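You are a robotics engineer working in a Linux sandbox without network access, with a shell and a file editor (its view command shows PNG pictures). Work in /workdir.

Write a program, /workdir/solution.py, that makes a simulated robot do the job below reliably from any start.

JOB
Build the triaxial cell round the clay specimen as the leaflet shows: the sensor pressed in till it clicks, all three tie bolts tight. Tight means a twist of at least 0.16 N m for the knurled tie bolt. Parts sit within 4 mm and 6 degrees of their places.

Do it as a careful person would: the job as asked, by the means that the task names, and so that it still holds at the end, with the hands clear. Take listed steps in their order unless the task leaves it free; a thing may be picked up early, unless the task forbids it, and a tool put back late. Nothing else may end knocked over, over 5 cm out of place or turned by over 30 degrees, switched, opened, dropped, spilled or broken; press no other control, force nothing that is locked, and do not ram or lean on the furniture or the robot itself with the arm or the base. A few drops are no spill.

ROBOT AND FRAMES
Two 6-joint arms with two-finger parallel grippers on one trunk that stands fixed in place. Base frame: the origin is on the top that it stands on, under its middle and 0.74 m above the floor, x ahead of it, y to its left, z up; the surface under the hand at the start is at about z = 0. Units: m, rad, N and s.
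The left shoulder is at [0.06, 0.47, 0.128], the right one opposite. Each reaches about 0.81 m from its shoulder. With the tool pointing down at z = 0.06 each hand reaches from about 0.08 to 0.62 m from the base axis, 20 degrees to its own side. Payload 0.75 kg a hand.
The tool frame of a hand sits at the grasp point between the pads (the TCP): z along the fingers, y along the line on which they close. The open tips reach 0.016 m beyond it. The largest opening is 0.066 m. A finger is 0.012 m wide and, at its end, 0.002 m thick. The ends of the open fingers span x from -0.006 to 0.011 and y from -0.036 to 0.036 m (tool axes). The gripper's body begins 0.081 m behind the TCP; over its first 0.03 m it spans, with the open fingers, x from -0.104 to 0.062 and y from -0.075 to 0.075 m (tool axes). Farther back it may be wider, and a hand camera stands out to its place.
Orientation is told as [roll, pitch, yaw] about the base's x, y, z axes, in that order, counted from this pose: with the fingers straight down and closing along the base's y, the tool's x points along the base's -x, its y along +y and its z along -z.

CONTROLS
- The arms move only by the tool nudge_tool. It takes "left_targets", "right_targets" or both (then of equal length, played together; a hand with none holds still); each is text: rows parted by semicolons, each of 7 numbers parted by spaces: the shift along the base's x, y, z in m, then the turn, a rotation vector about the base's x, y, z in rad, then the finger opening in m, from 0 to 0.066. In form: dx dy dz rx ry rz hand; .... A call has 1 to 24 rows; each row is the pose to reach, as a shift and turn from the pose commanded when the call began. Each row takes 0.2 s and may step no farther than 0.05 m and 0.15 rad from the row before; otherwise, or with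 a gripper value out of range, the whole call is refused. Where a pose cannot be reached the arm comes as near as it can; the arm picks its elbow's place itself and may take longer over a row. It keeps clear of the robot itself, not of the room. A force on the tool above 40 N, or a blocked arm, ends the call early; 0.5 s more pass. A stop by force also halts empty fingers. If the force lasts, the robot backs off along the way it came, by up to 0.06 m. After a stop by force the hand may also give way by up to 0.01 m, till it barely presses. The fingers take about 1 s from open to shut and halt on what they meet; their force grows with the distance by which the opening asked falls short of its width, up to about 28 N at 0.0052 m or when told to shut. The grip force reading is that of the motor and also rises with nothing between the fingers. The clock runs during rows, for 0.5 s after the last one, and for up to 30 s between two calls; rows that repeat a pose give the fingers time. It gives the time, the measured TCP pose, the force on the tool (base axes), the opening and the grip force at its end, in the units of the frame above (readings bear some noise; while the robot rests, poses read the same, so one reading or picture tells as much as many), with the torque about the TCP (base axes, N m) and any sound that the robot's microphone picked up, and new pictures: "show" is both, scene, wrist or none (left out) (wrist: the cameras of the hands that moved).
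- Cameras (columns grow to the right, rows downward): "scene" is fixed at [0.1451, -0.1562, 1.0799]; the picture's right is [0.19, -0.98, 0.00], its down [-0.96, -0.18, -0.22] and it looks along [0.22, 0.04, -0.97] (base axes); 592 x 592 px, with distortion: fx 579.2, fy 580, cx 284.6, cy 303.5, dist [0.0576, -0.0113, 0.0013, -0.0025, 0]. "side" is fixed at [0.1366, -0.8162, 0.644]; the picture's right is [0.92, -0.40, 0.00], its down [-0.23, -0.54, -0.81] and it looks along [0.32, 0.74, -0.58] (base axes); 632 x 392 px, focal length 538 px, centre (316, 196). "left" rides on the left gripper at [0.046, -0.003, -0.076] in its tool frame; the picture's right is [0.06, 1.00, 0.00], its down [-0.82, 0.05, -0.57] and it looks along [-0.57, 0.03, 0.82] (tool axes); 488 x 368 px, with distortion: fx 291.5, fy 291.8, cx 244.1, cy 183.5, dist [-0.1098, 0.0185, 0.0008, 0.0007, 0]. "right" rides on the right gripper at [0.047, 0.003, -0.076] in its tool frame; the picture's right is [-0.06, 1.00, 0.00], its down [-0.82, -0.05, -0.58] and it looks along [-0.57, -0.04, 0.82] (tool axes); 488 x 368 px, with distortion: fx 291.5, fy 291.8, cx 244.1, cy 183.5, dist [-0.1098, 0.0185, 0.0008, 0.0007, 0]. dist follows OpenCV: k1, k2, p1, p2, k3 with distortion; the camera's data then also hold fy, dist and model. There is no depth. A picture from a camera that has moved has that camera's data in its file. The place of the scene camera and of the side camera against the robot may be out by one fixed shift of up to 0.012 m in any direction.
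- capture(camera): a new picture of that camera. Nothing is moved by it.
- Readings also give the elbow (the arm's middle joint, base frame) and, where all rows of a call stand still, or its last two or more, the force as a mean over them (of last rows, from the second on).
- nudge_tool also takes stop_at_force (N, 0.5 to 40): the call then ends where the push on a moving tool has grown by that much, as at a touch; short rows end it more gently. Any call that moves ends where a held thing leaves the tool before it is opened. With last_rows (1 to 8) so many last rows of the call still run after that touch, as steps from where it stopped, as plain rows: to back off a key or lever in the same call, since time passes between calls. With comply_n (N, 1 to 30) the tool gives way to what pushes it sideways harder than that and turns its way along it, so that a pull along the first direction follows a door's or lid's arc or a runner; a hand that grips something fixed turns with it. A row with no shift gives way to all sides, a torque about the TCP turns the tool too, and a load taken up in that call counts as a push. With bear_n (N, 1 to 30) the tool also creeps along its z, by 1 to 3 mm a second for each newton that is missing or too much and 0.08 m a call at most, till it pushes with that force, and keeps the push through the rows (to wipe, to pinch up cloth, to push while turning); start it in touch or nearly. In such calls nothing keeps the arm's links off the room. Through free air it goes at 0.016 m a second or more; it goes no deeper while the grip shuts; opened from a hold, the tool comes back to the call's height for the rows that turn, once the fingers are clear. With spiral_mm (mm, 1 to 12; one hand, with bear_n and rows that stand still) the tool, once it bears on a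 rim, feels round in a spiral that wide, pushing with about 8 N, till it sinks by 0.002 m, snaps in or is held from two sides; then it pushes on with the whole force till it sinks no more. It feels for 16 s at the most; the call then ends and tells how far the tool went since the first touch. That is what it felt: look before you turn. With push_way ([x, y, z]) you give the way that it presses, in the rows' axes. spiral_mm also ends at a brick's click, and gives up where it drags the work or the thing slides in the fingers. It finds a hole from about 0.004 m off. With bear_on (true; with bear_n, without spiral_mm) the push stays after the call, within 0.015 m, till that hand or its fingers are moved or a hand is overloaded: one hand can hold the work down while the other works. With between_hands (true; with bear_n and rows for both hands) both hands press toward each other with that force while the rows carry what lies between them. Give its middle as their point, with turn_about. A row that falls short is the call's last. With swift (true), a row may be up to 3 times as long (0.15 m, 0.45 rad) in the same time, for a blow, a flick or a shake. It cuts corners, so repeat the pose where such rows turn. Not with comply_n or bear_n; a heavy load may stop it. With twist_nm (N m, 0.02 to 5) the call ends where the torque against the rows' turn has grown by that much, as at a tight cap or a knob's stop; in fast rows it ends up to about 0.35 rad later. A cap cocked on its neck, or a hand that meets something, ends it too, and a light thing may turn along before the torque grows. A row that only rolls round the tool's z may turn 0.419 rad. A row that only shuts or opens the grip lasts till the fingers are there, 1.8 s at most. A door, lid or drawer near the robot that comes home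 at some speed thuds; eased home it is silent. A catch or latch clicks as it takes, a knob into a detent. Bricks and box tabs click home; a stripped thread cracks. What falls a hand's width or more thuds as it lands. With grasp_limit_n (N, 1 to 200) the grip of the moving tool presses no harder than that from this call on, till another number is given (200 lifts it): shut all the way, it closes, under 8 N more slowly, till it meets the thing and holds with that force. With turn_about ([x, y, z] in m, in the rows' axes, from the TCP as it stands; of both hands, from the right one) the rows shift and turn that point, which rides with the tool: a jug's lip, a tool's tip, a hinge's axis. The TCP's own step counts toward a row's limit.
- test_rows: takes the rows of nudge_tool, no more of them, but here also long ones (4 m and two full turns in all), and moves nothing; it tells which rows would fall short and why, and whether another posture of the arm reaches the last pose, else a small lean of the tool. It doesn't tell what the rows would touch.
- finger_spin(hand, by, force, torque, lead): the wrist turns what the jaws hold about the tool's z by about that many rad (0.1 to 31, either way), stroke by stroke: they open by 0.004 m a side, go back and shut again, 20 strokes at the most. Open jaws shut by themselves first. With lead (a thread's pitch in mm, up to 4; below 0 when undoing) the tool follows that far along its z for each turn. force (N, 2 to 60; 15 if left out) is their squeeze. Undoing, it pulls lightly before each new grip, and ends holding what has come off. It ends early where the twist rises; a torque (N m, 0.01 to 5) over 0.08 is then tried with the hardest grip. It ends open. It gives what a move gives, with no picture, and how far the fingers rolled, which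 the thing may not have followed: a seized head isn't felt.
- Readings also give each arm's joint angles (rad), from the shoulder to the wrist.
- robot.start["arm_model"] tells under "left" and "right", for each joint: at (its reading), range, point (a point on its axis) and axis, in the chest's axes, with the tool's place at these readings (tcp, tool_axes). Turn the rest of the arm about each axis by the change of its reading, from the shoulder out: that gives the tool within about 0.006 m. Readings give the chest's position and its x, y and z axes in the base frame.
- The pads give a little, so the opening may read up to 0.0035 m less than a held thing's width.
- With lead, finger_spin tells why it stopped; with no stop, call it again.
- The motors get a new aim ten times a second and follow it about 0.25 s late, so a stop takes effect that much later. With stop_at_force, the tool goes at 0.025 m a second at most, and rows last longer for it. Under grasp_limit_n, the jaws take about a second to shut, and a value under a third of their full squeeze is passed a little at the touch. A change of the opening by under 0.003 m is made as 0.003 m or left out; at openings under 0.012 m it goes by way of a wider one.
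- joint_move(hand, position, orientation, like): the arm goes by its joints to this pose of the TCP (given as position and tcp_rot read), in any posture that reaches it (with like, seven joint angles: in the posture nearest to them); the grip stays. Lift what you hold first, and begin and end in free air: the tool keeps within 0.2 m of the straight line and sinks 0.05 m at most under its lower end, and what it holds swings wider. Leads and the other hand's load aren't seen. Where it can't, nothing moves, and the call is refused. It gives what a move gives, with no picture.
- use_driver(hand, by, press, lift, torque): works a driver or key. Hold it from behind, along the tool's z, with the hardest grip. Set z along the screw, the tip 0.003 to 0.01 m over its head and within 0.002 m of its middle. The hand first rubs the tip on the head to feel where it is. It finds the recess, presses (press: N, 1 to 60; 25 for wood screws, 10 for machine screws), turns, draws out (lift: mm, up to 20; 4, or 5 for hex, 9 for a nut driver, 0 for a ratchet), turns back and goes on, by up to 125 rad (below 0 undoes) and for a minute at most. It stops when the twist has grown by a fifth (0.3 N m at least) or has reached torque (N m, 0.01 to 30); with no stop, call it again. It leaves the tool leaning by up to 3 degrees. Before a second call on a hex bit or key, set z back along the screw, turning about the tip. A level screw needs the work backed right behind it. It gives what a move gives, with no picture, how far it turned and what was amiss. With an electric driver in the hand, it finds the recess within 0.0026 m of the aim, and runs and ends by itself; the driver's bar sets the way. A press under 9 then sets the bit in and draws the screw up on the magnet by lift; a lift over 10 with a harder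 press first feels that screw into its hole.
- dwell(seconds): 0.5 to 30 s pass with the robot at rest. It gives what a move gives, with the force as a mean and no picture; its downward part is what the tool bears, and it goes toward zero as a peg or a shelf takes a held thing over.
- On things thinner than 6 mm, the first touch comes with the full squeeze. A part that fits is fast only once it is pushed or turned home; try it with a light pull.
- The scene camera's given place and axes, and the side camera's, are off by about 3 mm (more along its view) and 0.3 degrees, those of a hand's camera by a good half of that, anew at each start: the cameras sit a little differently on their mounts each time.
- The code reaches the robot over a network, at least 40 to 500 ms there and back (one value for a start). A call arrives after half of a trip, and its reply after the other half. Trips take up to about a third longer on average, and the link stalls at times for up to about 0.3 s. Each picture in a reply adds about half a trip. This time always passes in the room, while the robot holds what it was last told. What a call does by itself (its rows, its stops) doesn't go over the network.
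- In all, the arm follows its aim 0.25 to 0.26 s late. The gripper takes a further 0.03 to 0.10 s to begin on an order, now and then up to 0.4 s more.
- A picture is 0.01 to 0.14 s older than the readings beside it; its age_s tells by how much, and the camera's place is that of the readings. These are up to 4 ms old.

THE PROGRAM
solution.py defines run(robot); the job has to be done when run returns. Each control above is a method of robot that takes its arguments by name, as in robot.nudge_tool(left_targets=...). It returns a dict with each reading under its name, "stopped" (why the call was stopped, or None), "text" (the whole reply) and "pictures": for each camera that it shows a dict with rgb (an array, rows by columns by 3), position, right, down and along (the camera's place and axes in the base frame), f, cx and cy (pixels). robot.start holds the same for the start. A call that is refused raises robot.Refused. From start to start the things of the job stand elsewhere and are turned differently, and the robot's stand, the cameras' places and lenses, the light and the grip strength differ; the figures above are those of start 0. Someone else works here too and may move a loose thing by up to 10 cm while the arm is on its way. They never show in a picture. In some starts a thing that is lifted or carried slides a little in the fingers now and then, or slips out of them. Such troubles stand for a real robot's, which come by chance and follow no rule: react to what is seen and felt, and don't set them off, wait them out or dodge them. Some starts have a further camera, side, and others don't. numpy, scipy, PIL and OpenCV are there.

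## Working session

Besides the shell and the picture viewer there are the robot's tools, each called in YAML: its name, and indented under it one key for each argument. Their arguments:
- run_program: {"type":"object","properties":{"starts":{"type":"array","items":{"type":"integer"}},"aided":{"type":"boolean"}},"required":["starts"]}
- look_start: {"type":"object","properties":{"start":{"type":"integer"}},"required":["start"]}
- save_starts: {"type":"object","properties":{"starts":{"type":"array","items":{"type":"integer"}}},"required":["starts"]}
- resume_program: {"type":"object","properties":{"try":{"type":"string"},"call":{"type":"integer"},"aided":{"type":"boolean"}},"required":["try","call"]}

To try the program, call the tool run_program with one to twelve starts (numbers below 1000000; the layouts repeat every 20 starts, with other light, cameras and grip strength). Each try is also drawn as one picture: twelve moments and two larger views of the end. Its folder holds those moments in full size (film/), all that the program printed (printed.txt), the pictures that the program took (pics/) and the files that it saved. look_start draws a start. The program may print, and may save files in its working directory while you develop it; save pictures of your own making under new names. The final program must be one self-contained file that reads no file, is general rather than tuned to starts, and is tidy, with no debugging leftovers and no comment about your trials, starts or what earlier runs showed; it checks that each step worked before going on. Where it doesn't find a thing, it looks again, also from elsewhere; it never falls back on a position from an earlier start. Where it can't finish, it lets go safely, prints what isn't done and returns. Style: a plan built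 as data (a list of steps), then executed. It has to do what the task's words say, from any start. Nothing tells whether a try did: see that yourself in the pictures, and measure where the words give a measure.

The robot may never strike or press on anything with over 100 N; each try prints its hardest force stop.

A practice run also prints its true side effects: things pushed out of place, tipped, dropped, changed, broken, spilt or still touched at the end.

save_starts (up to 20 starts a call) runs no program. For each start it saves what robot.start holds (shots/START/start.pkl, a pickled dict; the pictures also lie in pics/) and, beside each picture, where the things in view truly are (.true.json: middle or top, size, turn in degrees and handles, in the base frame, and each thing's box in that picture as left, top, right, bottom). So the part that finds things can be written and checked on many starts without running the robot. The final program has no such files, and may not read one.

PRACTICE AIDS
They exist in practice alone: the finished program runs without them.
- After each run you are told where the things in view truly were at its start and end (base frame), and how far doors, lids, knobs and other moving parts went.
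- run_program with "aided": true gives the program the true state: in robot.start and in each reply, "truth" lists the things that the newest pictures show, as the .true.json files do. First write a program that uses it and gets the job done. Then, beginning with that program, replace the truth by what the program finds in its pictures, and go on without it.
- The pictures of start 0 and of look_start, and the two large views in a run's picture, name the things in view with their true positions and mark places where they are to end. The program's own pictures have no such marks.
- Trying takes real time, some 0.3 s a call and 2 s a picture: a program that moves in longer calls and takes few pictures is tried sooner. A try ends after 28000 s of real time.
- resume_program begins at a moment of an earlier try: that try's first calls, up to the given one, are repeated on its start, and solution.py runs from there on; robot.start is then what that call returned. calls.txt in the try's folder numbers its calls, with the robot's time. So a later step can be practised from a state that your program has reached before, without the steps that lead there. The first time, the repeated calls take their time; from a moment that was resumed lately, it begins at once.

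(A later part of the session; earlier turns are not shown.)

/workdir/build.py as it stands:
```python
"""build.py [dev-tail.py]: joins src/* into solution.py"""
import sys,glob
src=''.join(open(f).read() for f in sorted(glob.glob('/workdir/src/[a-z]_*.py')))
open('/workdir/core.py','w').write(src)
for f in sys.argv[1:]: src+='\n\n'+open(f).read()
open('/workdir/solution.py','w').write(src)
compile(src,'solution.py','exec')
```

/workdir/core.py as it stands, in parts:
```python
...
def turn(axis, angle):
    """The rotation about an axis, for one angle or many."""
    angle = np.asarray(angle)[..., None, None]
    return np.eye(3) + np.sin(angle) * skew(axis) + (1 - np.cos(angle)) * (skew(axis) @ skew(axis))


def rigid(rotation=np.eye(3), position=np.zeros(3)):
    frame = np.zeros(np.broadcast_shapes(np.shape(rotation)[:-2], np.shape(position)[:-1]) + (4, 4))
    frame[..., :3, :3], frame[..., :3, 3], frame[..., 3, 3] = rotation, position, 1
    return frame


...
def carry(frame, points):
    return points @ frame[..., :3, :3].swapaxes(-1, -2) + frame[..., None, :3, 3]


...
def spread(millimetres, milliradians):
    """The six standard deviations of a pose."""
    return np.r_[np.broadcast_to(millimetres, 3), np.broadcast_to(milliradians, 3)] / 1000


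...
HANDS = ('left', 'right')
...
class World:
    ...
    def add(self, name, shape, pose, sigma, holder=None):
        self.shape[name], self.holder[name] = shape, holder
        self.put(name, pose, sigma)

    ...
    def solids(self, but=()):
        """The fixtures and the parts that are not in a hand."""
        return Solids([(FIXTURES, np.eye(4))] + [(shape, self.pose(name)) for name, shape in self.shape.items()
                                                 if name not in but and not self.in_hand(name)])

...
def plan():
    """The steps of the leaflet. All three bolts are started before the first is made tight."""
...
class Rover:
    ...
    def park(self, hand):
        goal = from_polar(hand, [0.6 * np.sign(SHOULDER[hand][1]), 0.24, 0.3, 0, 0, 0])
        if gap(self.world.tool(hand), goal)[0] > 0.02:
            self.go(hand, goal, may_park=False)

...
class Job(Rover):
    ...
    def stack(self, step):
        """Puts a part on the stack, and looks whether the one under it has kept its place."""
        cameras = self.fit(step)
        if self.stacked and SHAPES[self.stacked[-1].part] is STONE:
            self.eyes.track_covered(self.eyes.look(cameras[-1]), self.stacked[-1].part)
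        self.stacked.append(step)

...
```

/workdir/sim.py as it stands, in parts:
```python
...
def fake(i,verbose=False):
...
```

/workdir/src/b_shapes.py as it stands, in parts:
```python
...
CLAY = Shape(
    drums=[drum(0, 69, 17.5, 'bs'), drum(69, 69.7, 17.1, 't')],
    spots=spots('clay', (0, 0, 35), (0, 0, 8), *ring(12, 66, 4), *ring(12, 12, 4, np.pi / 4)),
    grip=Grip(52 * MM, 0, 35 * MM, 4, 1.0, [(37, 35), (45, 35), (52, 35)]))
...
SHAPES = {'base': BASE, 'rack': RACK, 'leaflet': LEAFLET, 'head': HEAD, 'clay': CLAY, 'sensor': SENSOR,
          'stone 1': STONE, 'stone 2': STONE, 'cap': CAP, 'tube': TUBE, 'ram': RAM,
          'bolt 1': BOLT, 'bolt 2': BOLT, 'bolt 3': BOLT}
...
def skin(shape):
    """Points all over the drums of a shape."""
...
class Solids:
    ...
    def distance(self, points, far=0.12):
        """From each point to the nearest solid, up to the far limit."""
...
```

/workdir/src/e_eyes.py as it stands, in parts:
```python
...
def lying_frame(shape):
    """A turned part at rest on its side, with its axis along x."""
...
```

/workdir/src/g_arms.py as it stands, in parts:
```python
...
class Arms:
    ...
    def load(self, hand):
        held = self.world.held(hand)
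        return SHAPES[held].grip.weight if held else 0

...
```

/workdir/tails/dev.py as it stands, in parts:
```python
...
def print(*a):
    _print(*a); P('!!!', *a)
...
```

```bash
cd /workdir && cat v/o1.txt | tail -3; cat > t49.py <<'E'
from sim import *
rng=np.random.default_rng(2)
i=11
for rep in range(8):
    job=fake(i);w=job.world;P=plan();job.step=P[0]
    for h in HANDS: job.park(h)
    for s in P[:2]:
        w.add(s.part,SHAPES[s.part],s.seat,spread(.01,.01),'base')
    p=w.pose('clay')[:3,3]
    for k in range(200):
        pose=rigid(turn(Z,rng.uniform(0,6.28)),p*(X+Y)+np.r_[rng.uniform(-.05,.05,2),0])@lying_frame(CLAY)
        if w.solids(['clay']).distance(carry(pose,skin(CLAY))).min()>.005: break
    w.add('clay',CLAY,pose,spread(.01,.01));job.step=P[2];t=time.time()
    try: job.stack(P[2])
    except Trouble as e: job.out.append('TROUBLE '+str(e))
    print(i,pose[:3,3]*1e3,pose[:3,2],'room %.0f'%(w.solids(['clay']).distance(carry(pose,skin(CLAY))).min()*1e3),'cpu%.0f'%(time.time()-t),' '.join(job.out),flush=True)
print({n:w.pose(n)[:2,3]*1e3 for n in w.shape})
E
python3 t49.py
```

```text
6 cpu2 h37 L1.6/o57/t-37
7 cpu15 h37 L1.5/o57/t-30 h37 R1.5/o57/t37
8 cpu4 h37 L1.7/o57/t37
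11 [473.8  61.8  17.5] [0.8 0.5 0. ] room 12 cpu8 TROUBLE no hand can bring the clay to its place
11 [435.2   3.3  17.5] [0.4 0.9 0. ] room 35 cpu16 R0.8/o57/t30 L1.6/o57/t-37
11 [518.4  52.1  17.5] [-0.6 -0.8  0. ] room 28 cpu5 R2.0/o57/t38
11 [541.7  35.9  17.5] [-0.9  0.4  0. ] room 16 cpu9 TROUBLE no hand can bring the clay to its place
11 [563.1 102.1  17.5] [-0.7 -0.7  0. ] room 35 cpu4 R3.0/o57/t45
11 [488.8  20.6  17.5] [-0.8  0.6  0. ] room 33 cpu9 TROUBLE no hand can bring the clay to its place
11 [566.9  87.9  17.5] [-1.  -0.1  0. ] room 9 cpu9 TROUBLE no hand can bring the clay to its place
11 [549.9  23.4  17.5] [-0.4  0.9  0. ] room 10 cpu9 TROUBLE no hand can bring the clay to its place
{'base': array([323.4, -89.2]), 'stone 1': array([323.4, -89.2]), 'clay': array([549.9,  23.4]), 'stone 2': array([340., 307.]), 'cap': array([230., 177.]), 'tube': array([475., 133.]), 'head': array([449., 271.]), 'ram': array([ 441., -143.]), 'sensor': array([ 214. , -100.7]), 'bolt 1': array([ 370., -306.]), 'bolt 2': array([ 354., -385.]), 'bolt 3': array([ 339., -463.]), 'rack': array([ 355.2, -385. ]), 'leaflet': array([ 555.7, -200.7])}
```

```bash
cd /workdir && python3 build.py && awk 'length>120' solution.py | wc -l && python3 -m pyflakes solution.py; tail -5 solution.py; cp solution.py old/solution_038.py; cp -r src old/src_038
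```

```text
0
        for hand in HANDS:
            job.park(hand)
    except Trouble as trouble:
        print(trouble)
    print('Not done: ' + ', '.join(f'{step.work} {step.part}' for step in steps) if steps else 'The cell is built.')
python3.13: No module named pyflakes
```

run_program:
  starts: [801,806,807,810,811,812,815,816,802,804,800,819]

```text
start 801: the program ran to its end; ended at 2503 s after 1147 calls; force stops 1, the hardest at 40 N; side effects: none; picture: runs/038_start801/film.png
truly, at the start (base frame, m): triaxial cell base middle [0.36, -0.037, 0.021], turned -84.0 degrees; porous stone middle [0.554, 0.004, 0.004], turned 177.0 degrees; clay specimen middle [0.1, 0.067, 0.035], turned 108.0 degrees; porous stone middle [0.491, 0.138, 0.004], turned -120.0 degrees; loading cap middle [0.162, 0.081, 0.008], turned 22.0 degrees; clear tube middle [0.12, 0.163, 0.066], turned -161.0 degrees; head plate middle [0.352, 0.355, 0.018], turned 100.0 degrees; loading ram middle [0.521, -0.058, 0.038], turned 174.0 degrees; pressure sensor middle [0.581, -0.353, 0.012], turned 134.0 degrees; knurled tie bolt middle [0.461, -0.29, 0.095], turned -117.0 degrees; knurled tie bolt middle [0.424, -0.361, 0.095], turned -117.0 degrees; knurled tie bolt middle [0.387, -0.432, 0.095], turned -117.0 degrees; bolt rack middle [0.387, -0.342, 0.024], turned -117.0 degrees
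truly, at the end (base frame, m): triaxial cell base middle [0.36, -0.037, 0.021], turned -84.0 degrees; porous stone middle [0.386, -0.034, 0.046], turned 154.0 degrees; clay specimen middle [0.386, -0.035, 0.085], turned 35.0 degrees; porous stone middle [0.387, -0.035, 0.124], turned -143.0 degrees; loading cap middle [0.386, -0.035, 0.136], turned -31.0 degrees; clear tube middle [0.387, -0.035, 0.09], turned 166.0 degrees; head plate middle [0.387, -0.035, 0.168], turned 36.0 degrees; loading ram middle [0.387, -0.035, 0.181], turned 131.0 degrees; pressure sensor middle [0.277, -0.047, 0.054], turned 132.0 degrees; knurled tie bolt middle [0.432, -0.029, 0.111], turned -38.0 degrees; knurled tie bolt middle [0.359, 0.003, 0.111], turned -65.0 degrees; knurled tie bolt middle [0.368, -0.077, 0.111], turned -33.0 degrees; bolt rack middle [0.387, -0.342, 0.024], turned -117.0 degrees
The cell is built.

start 806: the program ran to its end; ended at 2971 s after 1287 calls; force stops 0; side effects: none; picture: runs/038_start806/film.png
truly, at the start (base frame, m): triaxial cell base middle [0.474, -0.037, 0.021], turned 4.0 degrees; porous stone middle [0.306, -0.075, 0.004], turned 31.0 degrees; clay specimen middle [0.284, 0.164, 0.035], turned 159.0 degrees; porous stone middle [0.444, 0.157, 0.004], turned -60.0 degrees; loading cap middle [0.514, 0.124, 0.008], turned 84.0 degrees; clear tube middle [0.268, 0.021, 0.066], turned 123.0 degrees; head plate middle [0.458, 0.358, 0.018], turned -13.0 degrees; loading ram middle [0.496, -0.329, 0.038], turned -137.0 degrees; pressure sensor middle [0.473, -0.268, 0.012], turned -133.0 degrees; knurled tie bolt middle [0.388, -0.253, 0.095], turned -113.0 degrees; knurled tie bolt middle [0.357, -0.327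, 0.095], turned -113.0 degrees; knurled tie bolt middle [0.326, -0.401, 0.095], turned -113.0 degrees; bolt rack middle [0.319, -0.311, 0.024], turned -113.0 degrees
truly, at the end (base frame, m): triaxial cell base middle [0.474, -0.037, 0.021], turned 3.0 degrees; porous stone middle [0.474, -0.011, 0.124], turned -45.0 degrees; clay specimen middle [0.474, -0.011, 0.085], turned -158.0 degrees; porous stone middle [0.473, -0.011, 0.046], turned -77.0 degrees; loading cap middle [0.473, -0.011, 0.136], turned 97.0 degrees; clear tube middle [0.473, -0.01, 0.09], turned 77.0 degrees; head plate middle [0.473, -0.01, 0.168], turned 3.0 degrees; loading ram middle [0.473, -0.01, 0.181], turned -154.0 degrees; pressure sensor middle [0.478, -0.12, 0.054], turned 74.0 degrees; knurled tie bolt middle [0.47, 0.036, 0.111], turned -7.0 degrees; knurled tie bolt middle [0.434, -0.035, 0.111], turned -93.0 degrees; knurled tie bolt middle [0.513, -0.031, 0.111], turned -35.0 degrees; bolt rack middle [0.319, -0.311, 0.024], turned -113.0 degrees
The cell is built.

start 807: the program ran to its end; ended at 2621 s after 1135 calls; force stops 1, the hardest at 40 N; side effects: none; picture: runs/038_start807/film.png
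truly, at the start (base frame, m): triaxial cell base middle [0.322, -0.016, 0.021], turned -110.0 degrees; porous stone middle [0.036, 0.111, 0.004], turned 17.0 degrees; clay specimen middle [0.113, 0.25, 0.035], turned -114.0 degrees; porous stone middle [0.106, 0.047, 0.004], turned -5.0 degrees; loading cap middle [0.178, 0.403, 0.008], turned 105.0 degrees; clear tube middle [0.452, 0.176, 0.066], turned -71.0 degrees; head plate middle [0.281, 0.202, 0.018], turned 78.0 degrees; loading ram middle [0.241, -0.251, 0.038], turned 115.0 degrees; pressure sensor middle [0.5, -0.036, 0.012], turned -154.0 degrees; knurled tie bolt middle [0.483, -0.21, 0.095], turned -89.0 degrees; knurled tie bolt middle [0.484, -0.29, 0.095], turned -89.0 degrees; knurled tie bolt middle [0.485, -0.37, 0.095], turned -89.0 degrees; bolt rack middle [0.443, -0.291, 0.024], turned -89.0 degrees; leaflet middle [0.659, 0.006, 0.133], turned -94.0 degrees
truly, at the end (base frame, m): triaxial cell base middle [0.322, -0.016, 0.021], turned -110.0 degrees; porous stone middle [0.347, -0.026, 0.124], turned -4.0 degrees; clay specimen middle [0.347, -0.024, 0.085], turned -121.0 degrees; porous stone middle [0.348, -0.026, 0.046], turned -8.0 degrees; loading cap middle [0.346, -0.026, 0.136], turned -125.0 degrees; clear tube middle [0.347, -0.025, 0.09], turned -91.0 degrees; head plate middle [0.347, -0.025, 0.168], turned 10.0 degrees; loading ram middle [0.347, -0.025, 0.181], turned -16.0 degrees; pressure sensor middle [0.244, 0.013, 0.054], turned -47.0 degrees; knurled tie bolt middle [0.39, -0.042, 0.111], turned -64.0 degrees; knurled tie bolt middle [0.339, 0.02, 0.111], turned 8.0 degrees; knurled tie bolt middle [0.312, -0.055, 0.111], turned -131.0 degrees
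stack stone 1: the right arm was stopped on its way: stopped in row 6 (right hand): the held thing left the tool; the commanded pose is now the measured one
start bolt 1: the bolt 1 has left the hand
start bolt 1: the bolt 1 is not where it was
The cell is built.

start 810: the program ran to its end; ended at 1926 s after 950 calls; force stops 0; side effects: none; picture: runs/038_start810/film.png
truly, at the start (base frame, m): triaxial cell base middle [0.333, -0.1, 0.021], turned -90.0 degrees; porous stone middle [0.509, -0.094, 0.004], turned 102.0 degrees; clay specimen middle [0.155, 0.249, 0.035], turned 32.0 degrees; porous stone middle [0.351, 0.128, 0.004], turned -98.0 degrees; loading cap middle [0.061, 0.098, 0.008], turned -162.0 degrees; clear tube middle [0.264, 0.076, 0.066], turned -86.0 degrees; head plate middle [0.516, 0.269, 0.018], turned 170.0 degrees; loading ram middle [0.197, -0.136, 0.038], turned 172.0 degrees; pressure sensor middle [0.311, -0.288, 0.012], turned 171.0 degrees; knurled tie bolt middle [0.483, -0.296, 0.095], turned -98.0 degrees; knurled tie bolt middle [0.471, -0.376, 0.095], turned -98.0 degrees; knurled tie bolt middle [0.46, -0.455, 0.095], turned -98.0 degrees; bolt rack middle [0.43, -0.37, 0.024], turned -98.0 degrees; leaflet middle [0.654, -0.168, 0.133], turned -91.0 degrees
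truly, at the end (base frame, m): triaxial cell base middle [0.334, -0.1, 0.021], turned -90.0 degrees; porous stone middle [0.361, -0.101, 0.046], turned 130.0 degrees; clay specimen middle [0.36, -0.102, 0.085], turned -38.0 degrees; porous stone middle [0.361, -0.101, 0.124], turned -78.0 degrees; loading cap middle [0.36, -0.101, 0.136], turned 119.0 degrees; clear tube middle [0.361, -0.1, 0.09], turned -96.0 degrees; head plate middle [0.361, -0.1, 0.168], turned 150.0 degrees; loading ram middle [0.36, -0.1, 0.181], turned 162.0 degrees; pressure sensor middle [0.25, -0.1, 0.054], turned -168.0 degrees; knurled tie bolt middle [0.406, -0.1, 0.111], turned -50.0 degrees; knurled tie bolt middle [0.337, -0.06, 0.111], turned 8.0 degrees; knurled tie bolt middle [0.337, -0.14, 0.111], turned -28.0 degrees; bolt rack middle [0.43, -0.37, 0.024], turned -98.0 degrees
The cell is built.

start 811: the program ran to its end; ended at 1792 s after 978 calls; force stops 0; side effects: none; picture: runs/038_start811/film.png
truly, at the start (base frame, m): triaxial cell base middle [0.297, -0.092, 0.021], turned -84.0 degrees; porous stone middle [0.143, 0.042, 0.004], turned 175.0 degrees; clay specimen middle [0.493, 0.058, 0.035], turned 3.0 degrees; porous stone middle [0.34, 0.307, 0.004], turned 124.0 degrees; loading cap middle [0.23, 0.177, 0.008], turned 30.0 degrees; clear tube middle [0.475, 0.133, 0.066], turned 7.0 degrees; head plate middle [0.449, 0.271, 0.018], turned 82.0 degrees; loading ram middle [0.441, -0.143, 0.038], turned 10.0 degrees; pressure sensor middle [0.483, -0.401, 0.012], turned -63.0 degrees; knurled tie bolt middle [0.37, -0.306, 0.095], turned -101.0 degrees; knurled tie bolt middle [0.354, -0.385, 0.095], turned -101.0 degrees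; knurled tie bolt middle [0.339, -0.463, 0.095], turned -101.0 degrees; bolt rack middle [0.314, -0.377, 0.024], turned -101.0 degrees; leaflet middle [0.652, -0.194, 0.133], turned -86.0 degrees
truly, at the end (base frame, m): triaxial cell base middle [0.297, -0.092, 0.021], turned -84.0 degrees; porous stone middle [0.324, -0.089, 0.124], turned -142.0 degrees; clay specimen middle [0.323, -0.089, 0.085], turned -30.0 degrees; porous stone middle [0.323, -0.089, 0.046], turned 59.0 degrees; loading cap middle [0.324, -0.089, 0.136], turned -26.0 degrees; clear tube middle [0.324, -0.089, 0.09], turned 134.0 degrees; head plate middle [0.324, -0.09, 0.168], turned 36.0 degrees; loading ram middle [0.323, -0.09, 0.181], turned -20.0 degrees; pressure sensor middle [0.214, -0.101, 0.054], turned 97.0 degrees; knurled tie bolt middle [0.369, -0.084, 0.111], turned -113.0 degrees; knurled tie bolt middle [0.296, -0.052, 0.111], turned -54.0 degrees; knurled tie bolt middle [0.305, -0.131, 0.111], turned -17.0 degrees; bolt rack middle [0.314, -0.377, 0.024], turned -101.0 degrees
stack stone 2: the stone 2 is not where it was
fit tube: the tube has left the hand
The cell is built.

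start 812: the program ran to its end; ended at 2528 s after 1181 calls; force stops 0; side effects: none; picture: runs/038_start812/film.png
truly, at the start (base frame, m): triaxial cell base middle [0.312, -0.081, 0.021], turned -88.0 degrees; porous stone middle [0.233, 0.087, 0.004], turned 79.0 degrees; clay specimen middle [0.497, -0.101, 0.035], turned 126.0 degrees; porous stone middle [0.219, 0.254, 0.004], turned -115.0 degrees; loading cap middle [0.128, -0.013, 0.008], turned 69.0 degrees; clear tube middle [0.416, 0.109, 0.066], turned -69.0 degrees; head plate middle [0.49, 0.245, 0.018], turned 120.0 degrees; loading ram middle [0.337, -0.459, 0.046], turned -45.0 degrees; pressure sensor middle [0.506, -0.219, 0.012], turned 59.0 degrees; knurled tie bolt middle [0.431, -0.289, 0.095], turned -97.0 degrees; knurled tie bolt middle [0.422, -0.369, 0.095], turned -97.0 degrees; knurled tie bolt middle [0.412, -0.449, 0.095], turned -97.0 degrees; bolt rack middle [0.381, -0.364, 0.024], turned -97.0 degrees
truly, at the end (base frame, m): triaxial cell base middle [0.312, -0.081, 0.021], turned -88.0 degrees; porous stone middle [0.337, -0.079, 0.046], turned 62.0 degrees; clay specimen middle [0.337, -0.082, 0.085], turned 7.0 degrees; porous stone middle [0.339, -0.082, 0.124], turned 116.0 degrees; loading cap middle [0.339, -0.081, 0.136], turned 134.0 degrees; clear tube middle [0.339, -0.08, 0.09], turned -68.0 degrees; head plate middle [0.339, -0.08, 0.168], turned 32.0 degrees; loading ram middle [0.339, -0.08, 0.181], turned -11.0 degrees; pressure sensor middle [0.228, -0.084, 0.054], turned 102.0 degrees; knurled tie bolt middle [0.384, -0.079, 0.111], turned -37.0 degrees; knurled tie bolt middle [0.314, -0.042, 0.111], turned -48.0 degrees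; knurled tie bolt middle [0.317, -0.121, 0.111], turned -22.0 degrees; bolt rack middle [0.381, -0.364, 0.024], turned -97.0 degrees
stack stone 2: the stone 2 is not where it was
the clay has been dragged off its seat
stack clay: the right arm was stopped on its way: stopped in row 24 (right hand): the held thing left the tool; the commanded pose is now the measured one
The cell is built.

start 815: the program ran to its end; ended at 1855 s after 851 calls; force stops 0; side effects: none; picture: runs/038_start815/film.png
truly, at the start (base frame, m): triaxial cell base middle [0.201, -0.012, 0.021], turned -82.0 degrees; porous stone middle [0.356, -0.074, 0.004], turned -177.0 degrees; clay specimen middle [0.391, 0.254, 0.035], turned -67.0 degrees; porous stone middle [0.335, 0.4, 0.004], turned -77.0 degrees; loading cap middle [0.427, 0.318, 0.008], turned 151.0 degrees; clear tube middle [0.474, -0.128, 0.066], turned 138.0 degrees; head plate middle [0.495, 0.11, 0.018], turned 165.0 degrees; loading ram middle [0.549, -0.123, 0.038], turned 3.0 degrees; pressure sensor middle [0.351, -0.26, 0.012], turned -124.0 degrees; knurled tie bolt middle [0.506, -0.246, 0.095], turned -90.0 degrees; knurled tie bolt middle [0.505, -0.326, 0.095], turned -90.0 degrees; knurled tie bolt middle [0.505, -0.406, 0.095], turned -90.0 degrees
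truly, at the end (base frame, m): triaxial cell base middle [0.201, -0.012, 0.021], turned -82.0 degrees; porous stone middle [0.229, -0.007, 0.124], turned -110.0 degrees; clay specimen middle [0.228, -0.007, 0.085], turned -110.0 degrees; porous stone middle [0.228, -0.008, 0.046], turned -129.0 degrees; loading cap middle [0.228, -0.008, 0.136], turned 119.0 degrees; clear tube middle [0.228, -0.008, 0.09], turned 175.0 degrees; head plate middle [0.228, -0.009, 0.168], turned 158.0 degrees; loading ram middle [0.228, -0.008, 0.181], turned 30.0 degrees; pressure sensor middle [0.119, -0.023, 0.054], turned -157.0 degrees; knurled tie bolt middle [0.273, -0.003, 0.111], turned 13.0 degrees; knurled tie bolt middle [0.2, 0.028, 0.111], turned 27.0 degrees; knurled tie bolt middle [0.21, -0.051, 0.111], turned -13.0 degrees
The cell is built.

start 816: the program ran to its end; ended at 1981 s after 964 calls; force stops 0; side effects: none; picture: runs/038_start816/film.png
truly, at the start (base frame, m): triaxial cell base middle [0.339, -0.089, 0.021], turned -90.0 degrees; porous stone middle [0.092, -0.038, 0.004], turned 97.0 degrees; clay specimen middle [0.502, -0.01, 0.035], turned 130.0 degrees; porous stone middle [0.457, 0.163, 0.004], turned -153.0 degrees; loading cap middle [0.146, 0.218, 0.008], turned 169.0 degrees; clear tube middle [0.278, 0.072, 0.066], turned -100.0 degrees; head plate middle [0.294, 0.24, 0.018], turned 144.0 degrees; loading ram middle [0.513, -0.156, 0.038], turned -144.0 degrees; pressure sensor middle [0.291, -0.272, 0.012], turned -68.0 degrees; knurled tie bolt middle [0.507, -0.289, 0.095], turned -106.0 degrees; knurled tie bolt middle [0.486, -0.366, 0.095], turned -106.0 degrees; knurled tie bolt middle [0.464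, -0.443, 0.095], turned -106.0 degrees; bolt rack middle [0.446, -0.355, 0.024], turned -106.0 degrees; leaflet middle [0.671, -0.118, 0.133], turned -89.0 degrees
truly, at the end (base frame, m): triaxial cell base middle [0.338, -0.089, 0.021], turned -89.0 degrees; porous stone middle [0.366, -0.087, 0.046], turned -143.0 degrees; clay specimen middle [0.367, -0.088, 0.085], turned 130.0 degrees; porous stone middle [0.365, -0.089, 0.124], turned -142.0 degrees; loading cap middle [0.366, -0.089, 0.136], turned 119.0 degrees; clear tube middle [0.365, -0.089, 0.09], turned -118.0 degrees; head plate middle [0.365, -0.089, 0.168], turned 150.0 degrees; loading ram middle [0.365, -0.089, 0.181], turned -174.0 degrees; pressure sensor middle [0.255, -0.09, 0.054], turned 61.0 degrees; knurled tie bolt middle [0.411, -0.088, 0.111], turned -60.0 degrees; knurled tie bolt middle [0.341, -0.049, 0.111], turned -60.0 degrees; knurled tie bolt middle [0.342, -0.129, 0.111], turned -29.0 degrees; bolt rack middle [0.446, -0.355, 0.024], turned -106.0 degrees
The cell is built.

start 802: the program ran to its end; ended at 2540 s after 1175 calls; force stops 0; side effects: none; picture: runs/038_start802/film.png
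truly, at the start (base frame, m): triaxial cell base middle [0.414, -0.072, 0.021], turned -78.0 degrees; porous stone middle [0.149, -0.066, 0.004], turned -172.0 degrees; clay specimen middle [0.239, -0.109, 0.035], turned 3.0 degrees; porous stone middle [0.216, -0.043, 0.004], turned -22.0 degrees; loading cap middle [0.195, 0.157, 0.008], turned -55.0 degrees; clear tube middle [0.49, 0.122, 0.066], turned -17.0 degrees; head plate middle [0.526, 0.261, 0.018], turned 19.0 degrees; loading ram middle [0.587, -0.403, 0.038], turned 66.0 degrees; pressure sensor middle [0.18, -0.259, 0.012], turned 114.0 degrees; knurled tie bolt middle [0.444, -0.305, 0.095], turned -89.0 degrees; knurled tie bolt middle [0.446, -0.385, 0.095], turned -89.0 degrees; knurled tie bolt middle [0.448, -0.465, 0.095], turned -89.0 degrees; bolt rack middle [0.404, -0.386, 0.024], turned -89.0 degrees; leaflet middle [0.682, -0.096, 0.133], turned -89.0 degrees
truly, at the end (base frame, m): triaxial cell base middle [0.414, -0.072, 0.021], turned -78.0 degrees; porous stone middle [0.44, -0.066, 0.124], turned 150.0 degrees; clay specimen middle [0.439, -0.066, 0.085], turned -14.0 degrees; porous stone middle [0.44, -0.067, 0.046], turned 62.0 degrees; loading cap middle [0.439, -0.066, 0.136], turned -72.0 degrees; clear tube middle [0.44, -0.067, 0.09], turned -65.0 degrees; head plate middle [0.44, -0.067, 0.168], turned 42.0 degrees; loading ram middle [0.44, -0.066, 0.181], turned 88.0 degrees; pressure sensor middle [0.333, -0.09, 0.054], turned 164.0 degrees; knurled tie bolt middle [0.485, -0.057, 0.111], turned -28.0 degrees; knurled tie bolt middle [0.409, -0.033, 0.111], turned 29.0 degrees; knurled tie bolt middle [0.426, -0.11, 0.111], turned -18.0 degrees; bolt rack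 middle [0.404, -0.386, 0.024], turned -89.0 degrees
The cell is built.

start 804: the program ran to its end; ended at 2125 s after 937 calls; force stops 0; side effects: none; picture: runs/038_start804/film.png
truly, at the start (base frame, m): triaxial cell base middle [0.333, -0.1, 0.021], turned -90.0 degrees; porous stone middle [0.485, -0.045, 0.004], turned 171.0 degrees; clay specimen middle [0.487, 0.211, 0.035], turned -140.0 degrees; porous stone middle [0.111, -0.004, 0.004], turned 155.0 degrees; loading cap middle [0.219, 0.071, 0.008], turned 123.0 degrees; clear tube middle [0.294, 0.083, 0.066], turned 171.0 degrees; head plate middle [0.251, 0.27, 0.018], turned -73.0 degrees; loading ram middle [0.489, -0.138, 0.038], turned -169.0 degrees; pressure sensor middle [0.171, -0.155, 0.012], turned 163.0 degrees; knurled tie bolt middle [0.361, -0.317, 0.095], turned -103.0 degrees; knurled tie bolt middle [0.343, -0.395, 0.095], turned -103.0 degrees; knurled tie bolt middle [0.324, -0.473, 0.095], turned -103.0 degrees; bolt rack middle [0.302, -0.386, 0.024], turned -103.0 degrees; leaflet middle [0.654, -0.075, 0.133], turned -92.0 degrees
truly, at the end (base frame, m): triaxial cell base middle [0.334, -0.1, 0.021], turned -90.0 degrees; porous stone middle [0.361, -0.1, 0.124], turned 161.0 degrees; clay specimen middle [0.361, -0.099, 0.085], turned 174.0 degrees; porous stone middle [0.361, -0.1, 0.046], turned 174.0 degrees; loading cap middle [0.361, -0.1, 0.136], turned 65.0 degrees; clear tube middle [0.36, -0.101, 0.09], turned 152.0 degrees; head plate middle [0.36, -0.1, 0.168], turned 30.0 degrees; loading ram middle [0.36, -0.1, 0.181], turned 131.0 degrees; pressure sensor middle [0.25, -0.1, 0.054], turned 109.0 degrees; knurled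 tie bolt middle [0.406, -0.1, 0.111], turned -24.0 degrees; knurled tie bolt middle [0.337, -0.06, 0.111], turned -50.0 degrees; knurled tie bolt middle [0.337, -0.14, 0.111], turned 92.0 degrees; bolt rack middle [0.302, -0.386, 0.024], turned -103.0 degrees
start bolt 1: the bolt 1 has left the hand
The cell is built.

start 800: the program ran to its end; ended at 2546 s after 1110 calls; force stops 0; side effects: none; picture: runs/038_start800/film.png
truly, at the start (base frame, m): triaxial cell base middle [0.457, -0.101, 0.021], turned 176.0 degrees; porous stone middle [0.239, -0.092, 0.004], turned 119.0 degrees; clay specimen middle [0.32, 0.24, 0.035], turned -28.0 degrees; porous stone middle [0.295, -0.016, 0.004], turned 157.0 degrees; loading cap middle [0.247, 0.26, 0.008], turned 69.0 degrees; clear tube middle [0.404, 0.082, 0.066], turned -60.0 degrees; head plate middle [0.485, 0.267, 0.018], turned -127.0 degrees; loading ram middle [0.209, -0.146, 0.038], turned -76.0 degrees; pressure sensor middle [0.192, -0.293, 0.012], turned 92.0 degrees; knurled tie bolt middle [0.494, -0.294, 0.095], turned -96.0 degrees; knurled tie bolt middle [0.486, -0.374, 0.095], turned -96.0 degrees; knurled tie bolt middle [0.477, -0.453, 0.095], turned -96.0 degrees; bolt rack middle [0.444, -0.37, 0.024], turned -96.0 degrees; leaflet middle [0.708, -0.154, 0.133], turned -93.0 degrees
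truly, at the end (base frame, m): triaxial cell base middle [0.457, -0.101, 0.021], turned 176.0 degrees; porous stone middle [0.455, -0.128, 0.046], turned 128.0 degrees; clay specimen middle [0.455, -0.128, 0.085], turned -83.0 degrees; porous stone middle [0.455, -0.128, 0.124], turned 113.0 degrees; loading cap middle [0.455, -0.128, 0.136], turned 115.0 degrees; clear tube middle [0.455, -0.127, 0.09], turned -83.0 degrees; head plate middle [0.455, -0.128, 0.168], turned 176.0 degrees; loading ram middle [0.455, -0.128, 0.181], turned -100.0 degrees; pressure sensor middle [0.462, -0.018, 0.054], turned 117.0 degrees; knurled tie bolt middle [0.451, -0.174, 0.111], turned -62.0 degrees; knurled tie bolt middle [0.496, -0.108, 0.111], turned -13.0 degrees; knurled tie bolt middle [0.417, -0.102, 0.111], turned -3.0 degrees; bolt rack middle [0.444, -0.37, 0.024], turned -96.0 degrees
stack stone 1: the stone 1 is not where it was
The cell is built.

start 819: the program ran to its end; ended at 2771 s after 1145 calls; force stops 0; side effects: none; picture: runs/038_start819/film.png
truly, at the start (base frame, m): triaxial cell base middle [0.424, -0.047, 0.021], turned -95.0 degrees; porous stone middle [0.519, 0.346, 0.004], turned 26.0 degrees; clay specimen middle [0.593, 0.217, 0.035], turned -129.0 degrees; porous stone middle [0.351, 0.337, 0.004], turned 100.0 degrees; loading cap middle [0.295, 0.142, 0.008], turned 128.0 degrees; clear tube middle [0.17, 0.215, 0.066], turned 36.0 degrees; head plate middle [0.45, 0.221, 0.018], turned 9.0 degrees; loading ram middle [0.238, -0.312, 0.038], turned 61.0 degrees; pressure sensor middle [0.412, -0.288, 0.02], turned 64.0 degrees; knurled tie bolt middle [0.515, -0.232, 0.095], turned -92.0 degrees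; knurled tie bolt middle [0.513, -0.313, 0.095], turned -92.0 degrees; knurled tie bolt middle [0.511, -0.393, 0.095], turned -92.0 degrees; bolt rack middle [0.472, -0.311, 0.024], turned -92.0 degrees; leaflet middle [0.671, -0.118, 0.133], turned -87.0 degrees
truly, at the end (base frame, m): triaxial cell base middle [0.424, -0.047, 0.021], turned -95.0 degrees; porous stone middle [0.45, -0.05, 0.046], turned 23.0 degrees; clay specimen middle [0.451, -0.049, 0.085], turned -153.0 degrees; porous stone middle [0.45, -0.049, 0.124], turned 24.0 degrees; loading cap middle [0.45, -0.048, 0.136], turned 113.0 degrees; clear tube middle [0.45, -0.049, 0.09], turned 12.0 degrees; head plate middle [0.45, -0.049, 0.168], turned 26.0 degrees; loading ram middle [0.45, -0.049, 0.181], turned 5.0 degrees; pressure sensor middle [0.34, -0.04, 0.054], turned -15.0 degrees; knurled tie bolt middle [0.496, -0.053, 0.111], turned -4.0 degrees; knurled tie bolt middle [0.43, -0.008, 0.111], turned -4.0 degrees; knurled tie bolt middle [0.424, -0.087, 0.111], turned -24.0 degrees
The cell is built.
```

```bash
cd /workdir; ls runs/038_start812; grep -n -i "stopped\|40 N" runs/038_start801/calls.txt runs/038_start807/calls.txt | cut -c1-260 | head; tail -3 runs/038_start815/calls.txt | cut -c1-200
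```

```text
calls.txt
film
film.png
pics
printed.txt
solution.py
849 1846.9 s nudge_tool
850 1852.6 s nudge_tool
851 1854.9 s nudge_tool
```

View /workdir/runs/038_start812/film.png

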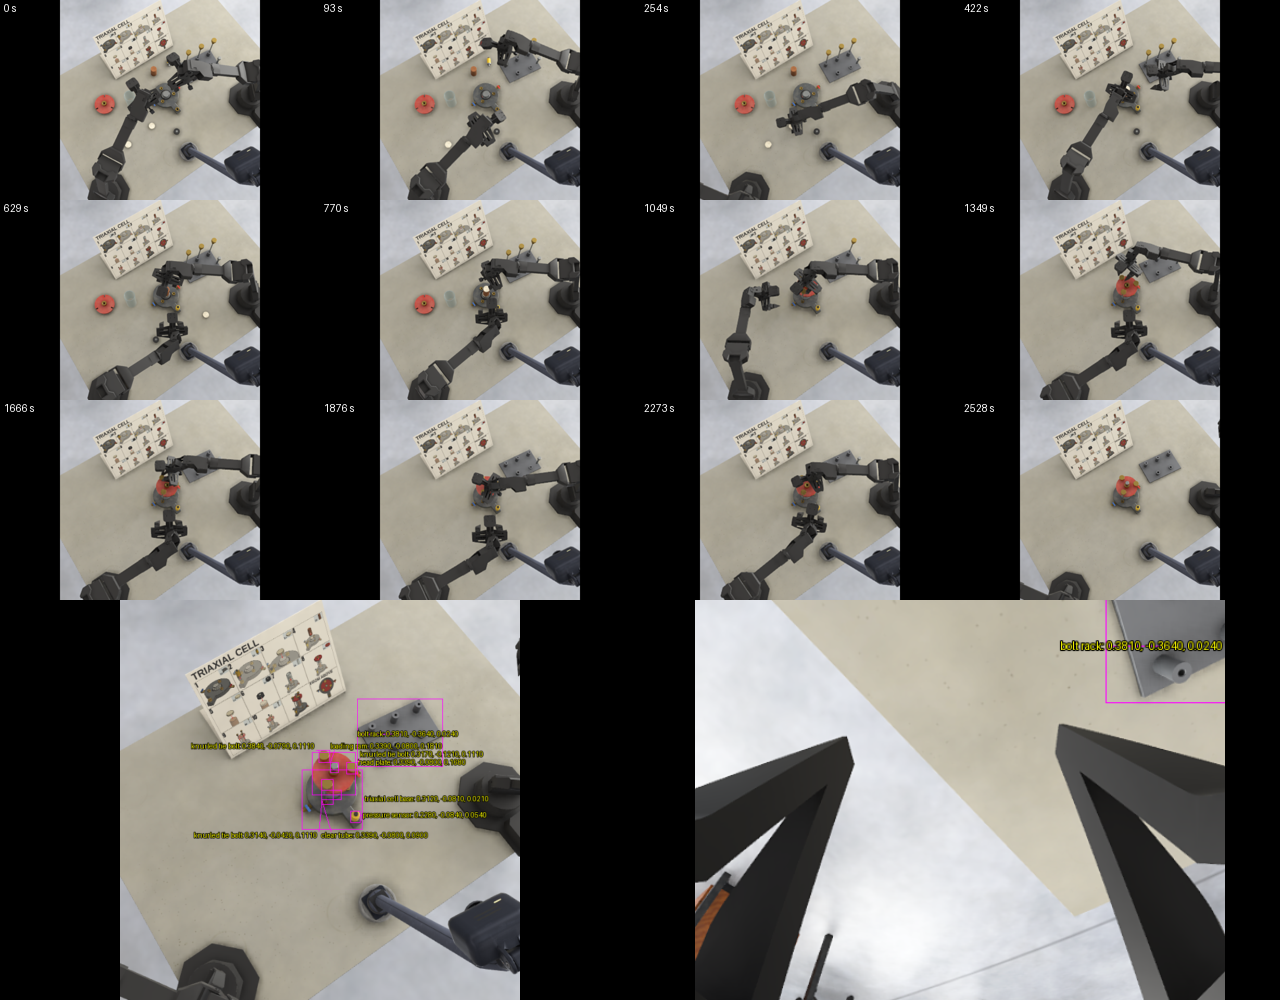

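```bash
cd /workdir && cat src/g_arms.py; cat truth.py; python3 - <<'E'
import json,glob
f=sorted(glob.glob('shots/3/pics/*scene*.true.json'))[0]
d=json.load(open(f));print([t for t in (d if isinstance(d,list) else d.get('things',d)) if 'bolt' in t['name']][:1])
E
cmp solution.py old/solution_038.py && echo same
```

```text
# ---------------------------------------------------------------- driving the arms

COMPLIANCE = np.array([6.4, 6.4, 2.9, 20, 15, 66]) / 1000
SAG_PER_TORQUE = np.array([0, 2.95, 1.4, 9.5, 7.0, 0]) / 1000
FRICTION_BAND = np.array([2.2, 8.5, 8.0, 2.6, 3.2, 2.8]) / 1000
BAND_PER_TORQUE = np.array([0, 1.35, 0, 0, 0, 0]) / 1000
AIM_SCATTER = np.array([1.5, 1.8, 2.5, 2.5, 2.7, 3.2]) / 1000
AIM_LOW, AIM_HIGH = JOINT_LOW - [0.015, 0.015, 0.2, 0.015, 0.1, 0.015], JOINT_HIGH + 0.015
ROW_SHIFT, ROW_TURN, ROWS_PER_CALL = 0.048, 0.145, 24


def weight_torques(angles):
    """What the arm's own weight asks of each joint."""
    tool, motions = forward(angles)
    elbow = turn(Z, angles[0]) @ turn(Y, angles[1]) @ UPPER_ARM
    wrist, hand = carry(tool, np.array([-HAND_LENGTH * Z, [-0.01, 0, -0.115]]))
    torques = np.zeros(6)
    for centre, weight, joints in ((0.6 * elbow, 7.85, 2), ((elbow + wrist) / 2, 8.34, 4), (hand, 9.81, 6)):
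        torques[:joints] -= weight * (motions[:3] - skew(centre) @ motions[3:])[2, :joints]
    return torques


def torques_under(angles, force, point=None):
    """What a force asks of each joint. Its point is told from the shoulder, or else lies between the pads."""
    tool, motions = forward(angles)
    return motions.T @ np.r_[force, np.cross(carry(tool, PAD * Z)[0] if point is None else point, force)]


def sag(angles, load):
    """How far the joints give under the arm's own weight and that of a held part."""
    return SAG_PER_TORQUE * weight_torques(angles) + COMPLIANCE * torques_under(angles, -load * Z)


def friction_band(angles, load):
    return FRICTION_BAND + BAND_PER_TORQUE * np.abs(weight_torques(angles) + torques_under(angles, -load * Z))


def tool_read_at(hand, angles):
    return shift(SHOULDER[hand]) @ forward(angles)[0]


def gap(first, second):
    """How far apart two frames lie, and by how much they are turned."""
    step = log6(inv(first) @ second)
    return norm(step[:3]), norm(step[3:])


def eased(count):
    """Shares of a way, one for each row, that start and end gently."""
    steps = np.minimum(np.minimum(np.arange(count), np.arange(count)[::-1]) + 0.7, 3)
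    return np.cumsum(steps) / steps.sum()


def stray(misses):
    """The largest of some misses, where those in height count less."""
    return norm(misses * [1, 1, 0.45], axis=-1).max()


class Arms:
    """Moves the arms to true poses, making up for the joints' friction, sag and reading errors."""

    def __init__(self, robot, world):
        self.robot, self.world, self.reply = robot, world, robot.start
        self.command, self.heard = {}, ''
        self.jaws = dict.fromkeys(HANDS, WIDE_OPEN)
        self.trim = {hand: np.zeros(6) for hand in HANDS}

    def call(self, control, **arguments):
        try:
            self.reply = reply = getattr(self.robot, control)(**arguments)
        except self.robot.Refused as refusal:
            raise Trouble(f'the robot refused: {refusal}') from refusal
        self.heard += reply['text'].partition('heard:')[2].partition('\n')[0]
        for hand in HANDS:
            self.world.note_angles(hand, read_angles(reply, hand, [read_tool(reply, hand)]))
            self.world.opening[hand] = reply[f'{hand}_opening']
        return reply

    def picture(self, camera):
        picture = self.robot.capture(camera=camera)['pictures'][camera]
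        if camera in HANDS:
            tools = [read_tool(self.reply, camera), read_camera(picture) @ inv(self.world.lens_as_read[camera])]
            self.world.note_angles(camera, read_angles(self.reply, camera, tools))
        return picture

    def load(self, hand):
        held = self.world.held(hand)
        return SHAPES[held].grip.weight if held else 0

    def resting_aims(self, hand, readings):
        """The commands under which the arm, with its load and without friction, rests at these readings."""
        return readings - np.apply_along_axis(sag, -1, readings, self.load(hand)) + self.trim[hand]

    def anchor(self, hand):
        """Tells an arm to stay where it is, so that its command is known: at first, after a stop or a wide miss."""
        self.command[hand] = read_tool(self.reply, hand)
        frame = tool_read_at(hand, np.clip(self.resting_aims(hand, self.world.angles[hand]), AIM_LOW, AIM_HIGH))
        with suppress(Trouble):
            self.call('joint_move', hand=hand, like=list(self.reply[f'{hand}_joint angles']),
                      position=list(frame[:3, 3]),
                      orientation=list(Rotation.from_matrix(frame[:3, :3] @ FINGERS_DOWN).as_euler('xyz')))
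            self.command[hand] = frame

    def send(self, hand, frames, **options):
        """Plays commanded frames as rows; says why they were cut short, if they were."""
        for first in range(0, len(frames), ROWS_PER_CALL):
            chunk, origin = frames[first:first + ROWS_PER_CALL], self.command[hand]
            rows = [np.r_[frame[:3, 3] - origin[:3, 3], log6(frame @ inv(origin))[3:], self.jaws[hand]]
                    for frame in chunk]
            text = ';'.join(' '.join(f'{number:.6f}' for number in row) for row in rows)
            reply = self.call('nudge_tool', **{f'{hand}_targets': text}, **options)
            if reply['stopped'] or 'out of reach' in reply['text']:
                for side in HANDS if 'other arm' in reply['text'] else [hand]:
                    self.anchor(side)
                return reply['stopped'] or 'out of reach'
            self.command[hand] = chunk[-1]
        return None

    def play(self, hand, aims, **options):
        """Plays commanded joint angles, with rows put in where a step would be too long."""
        frames = [self.command[hand]]
        for aim in np.clip(aims, AIM_LOW, AIM_HIGH):
            last, frame = frames[-1], tool_read_at(hand, aim)
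            count = int(np.max(np.divide(gap(last, frame), (ROW_SHIFT, ROW_TURN)))) + 1
            frames += [last @ exp6(log6(inv(last) @ frame) * (k + 1) / count) for k in range(count)]
        return self.send(hand, frames[1:], **options)

    def follow(self, hand, tools, **options):
        """Takes the tool through true frames, one for each row, as far as the arm reaches."""
        readings = self.world.angles_for(hand, np.array(tools))
        count = np.cumprod(((readings > AIM_LOW) & (readings < AIM_HIGH)).all(1)).sum()
        stopped = self.drive(hand, readings[:count], **options) if count else None
        return stopped or ('out of reach' if count < len(tools) else None)

    def drive(self, hand, readings, free=True, **options):
        """Takes the joints through readings, one for each row. In free air it learns from what is left over."""
        path = np.vstack([self.world.angles[hand], readings])
        way = np.clip(np.diff(path, axis=0) / 0.0005, -1, 1) * (np.ptp(path, axis=0) > 0.0012)
        rest = self.resting_aims(hand, path)
        push = way * [friction_band(angles, self.load(hand)) for angles in readings]
        aims = [rest[0] + push[0]] if len(readings) > 1 else []
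        stopped = self.play(hand, aims + list(rest[1:] + push) + [rest[-1] + push[-1]] * 2 + [rest[-1]], **options)
        if free and not stopped:
            left_over = np.clip(path[-1] - self.world.angles[hand], -0.015, 0.015) * np.abs(way[-1])
            learned = np.where(np.abs(left_over) > 2.2 * AIM_SCATTER, 0.6, 0.25) * left_over
            self.trim[hand] = np.clip(self.trim[hand] + learned, -0.025, 0.025)
            if gap(tool_read_at(hand, path[-1]), read_tool(self.reply, hand))[0] > 9 * MM:
                self.anchor(hand)
        return stopped

    def line(self, hand, goal, step=0.01, **options):
        """Goes to a frame in a straight line, by about that much in each row."""
        start = self.world.tool(hand)
        way = log6(inv(start) @ goal)
        count = int(max(norm(way[:3]) / step, norm(way[3:]) / 0.07)) + 1
        return self.follow(hand, [start @ exp6(way * share) for share in eased(count)], **options)

    def circle(self, hand, axis, grasp, angle, step=0.016, **options):
        """Goes round an axis, from a grasp given in that axis's frame."""
        def tools(shares):
            return axis @ rigid(turn(Z, angle * shares)) @ grasp

        length = joint_length(np.diff(self.world.angles_for(hand, tools(np.linspace(0, 1, 20))), axis=0)).sum()
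        return self.follow(hand, tools(eased(int(length / step) + 4)), **options)

    def settle(self, hand, goal, within, points=PAD * Z, **options):
        """Corrects the arm till points that ride with the tool are where the goal puts them."""
        for _ in range(3):
            there = stray(carry(self.world.tool(hand), points) - carry(goal, points)) < within
            if there or self.line(hand, goal, 0.007, **options):
                return

    def push(self, hand, force, point):
        """Leans the joints so that the tool bears with a force on a point that it touches, and eases off again."""
        angles = self.world.angles[hand]
        give = COMPLIANCE * torques_under(angles, force, point - SHOULDER[hand])
        give += np.clip(give / 0.01, -1, 1) * friction_band(angles, self.load(hand))
        shares = np.array([0.2, 0.4, 0.6, 0.8, 1, 1, 1, 1, 0.6, 0.3, 0.1])
        return self.play(hand, self.resting_aims(hand, angles) + np.outer(shares, give))

    def grip(self, hand, opening, **options):
        self.jaws[hand] = opening
        return self.send(hand, [self.command[hand]] * 2, **options)
import json,glob
def truth(i):
    T={}
    for f in sorted(glob.glob(f'/workdir/shots/{i}/pics/*.true.json')):
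        for t in json.load(open(f))['things']:
            T[(t['name'],tuple(t['centre']))]=t
    return list(T.values())
[{'name': 'knurled tie bolt', 'centre': [0.455, -0.257, 0.095], 'size': [0.028, 0.028, 0.174], 'yaw': -91.0, 'tilt': 1, 'foot_top_z': [0.008, 0.182], 'box': [161, 383, 180, 406]}]
same
```

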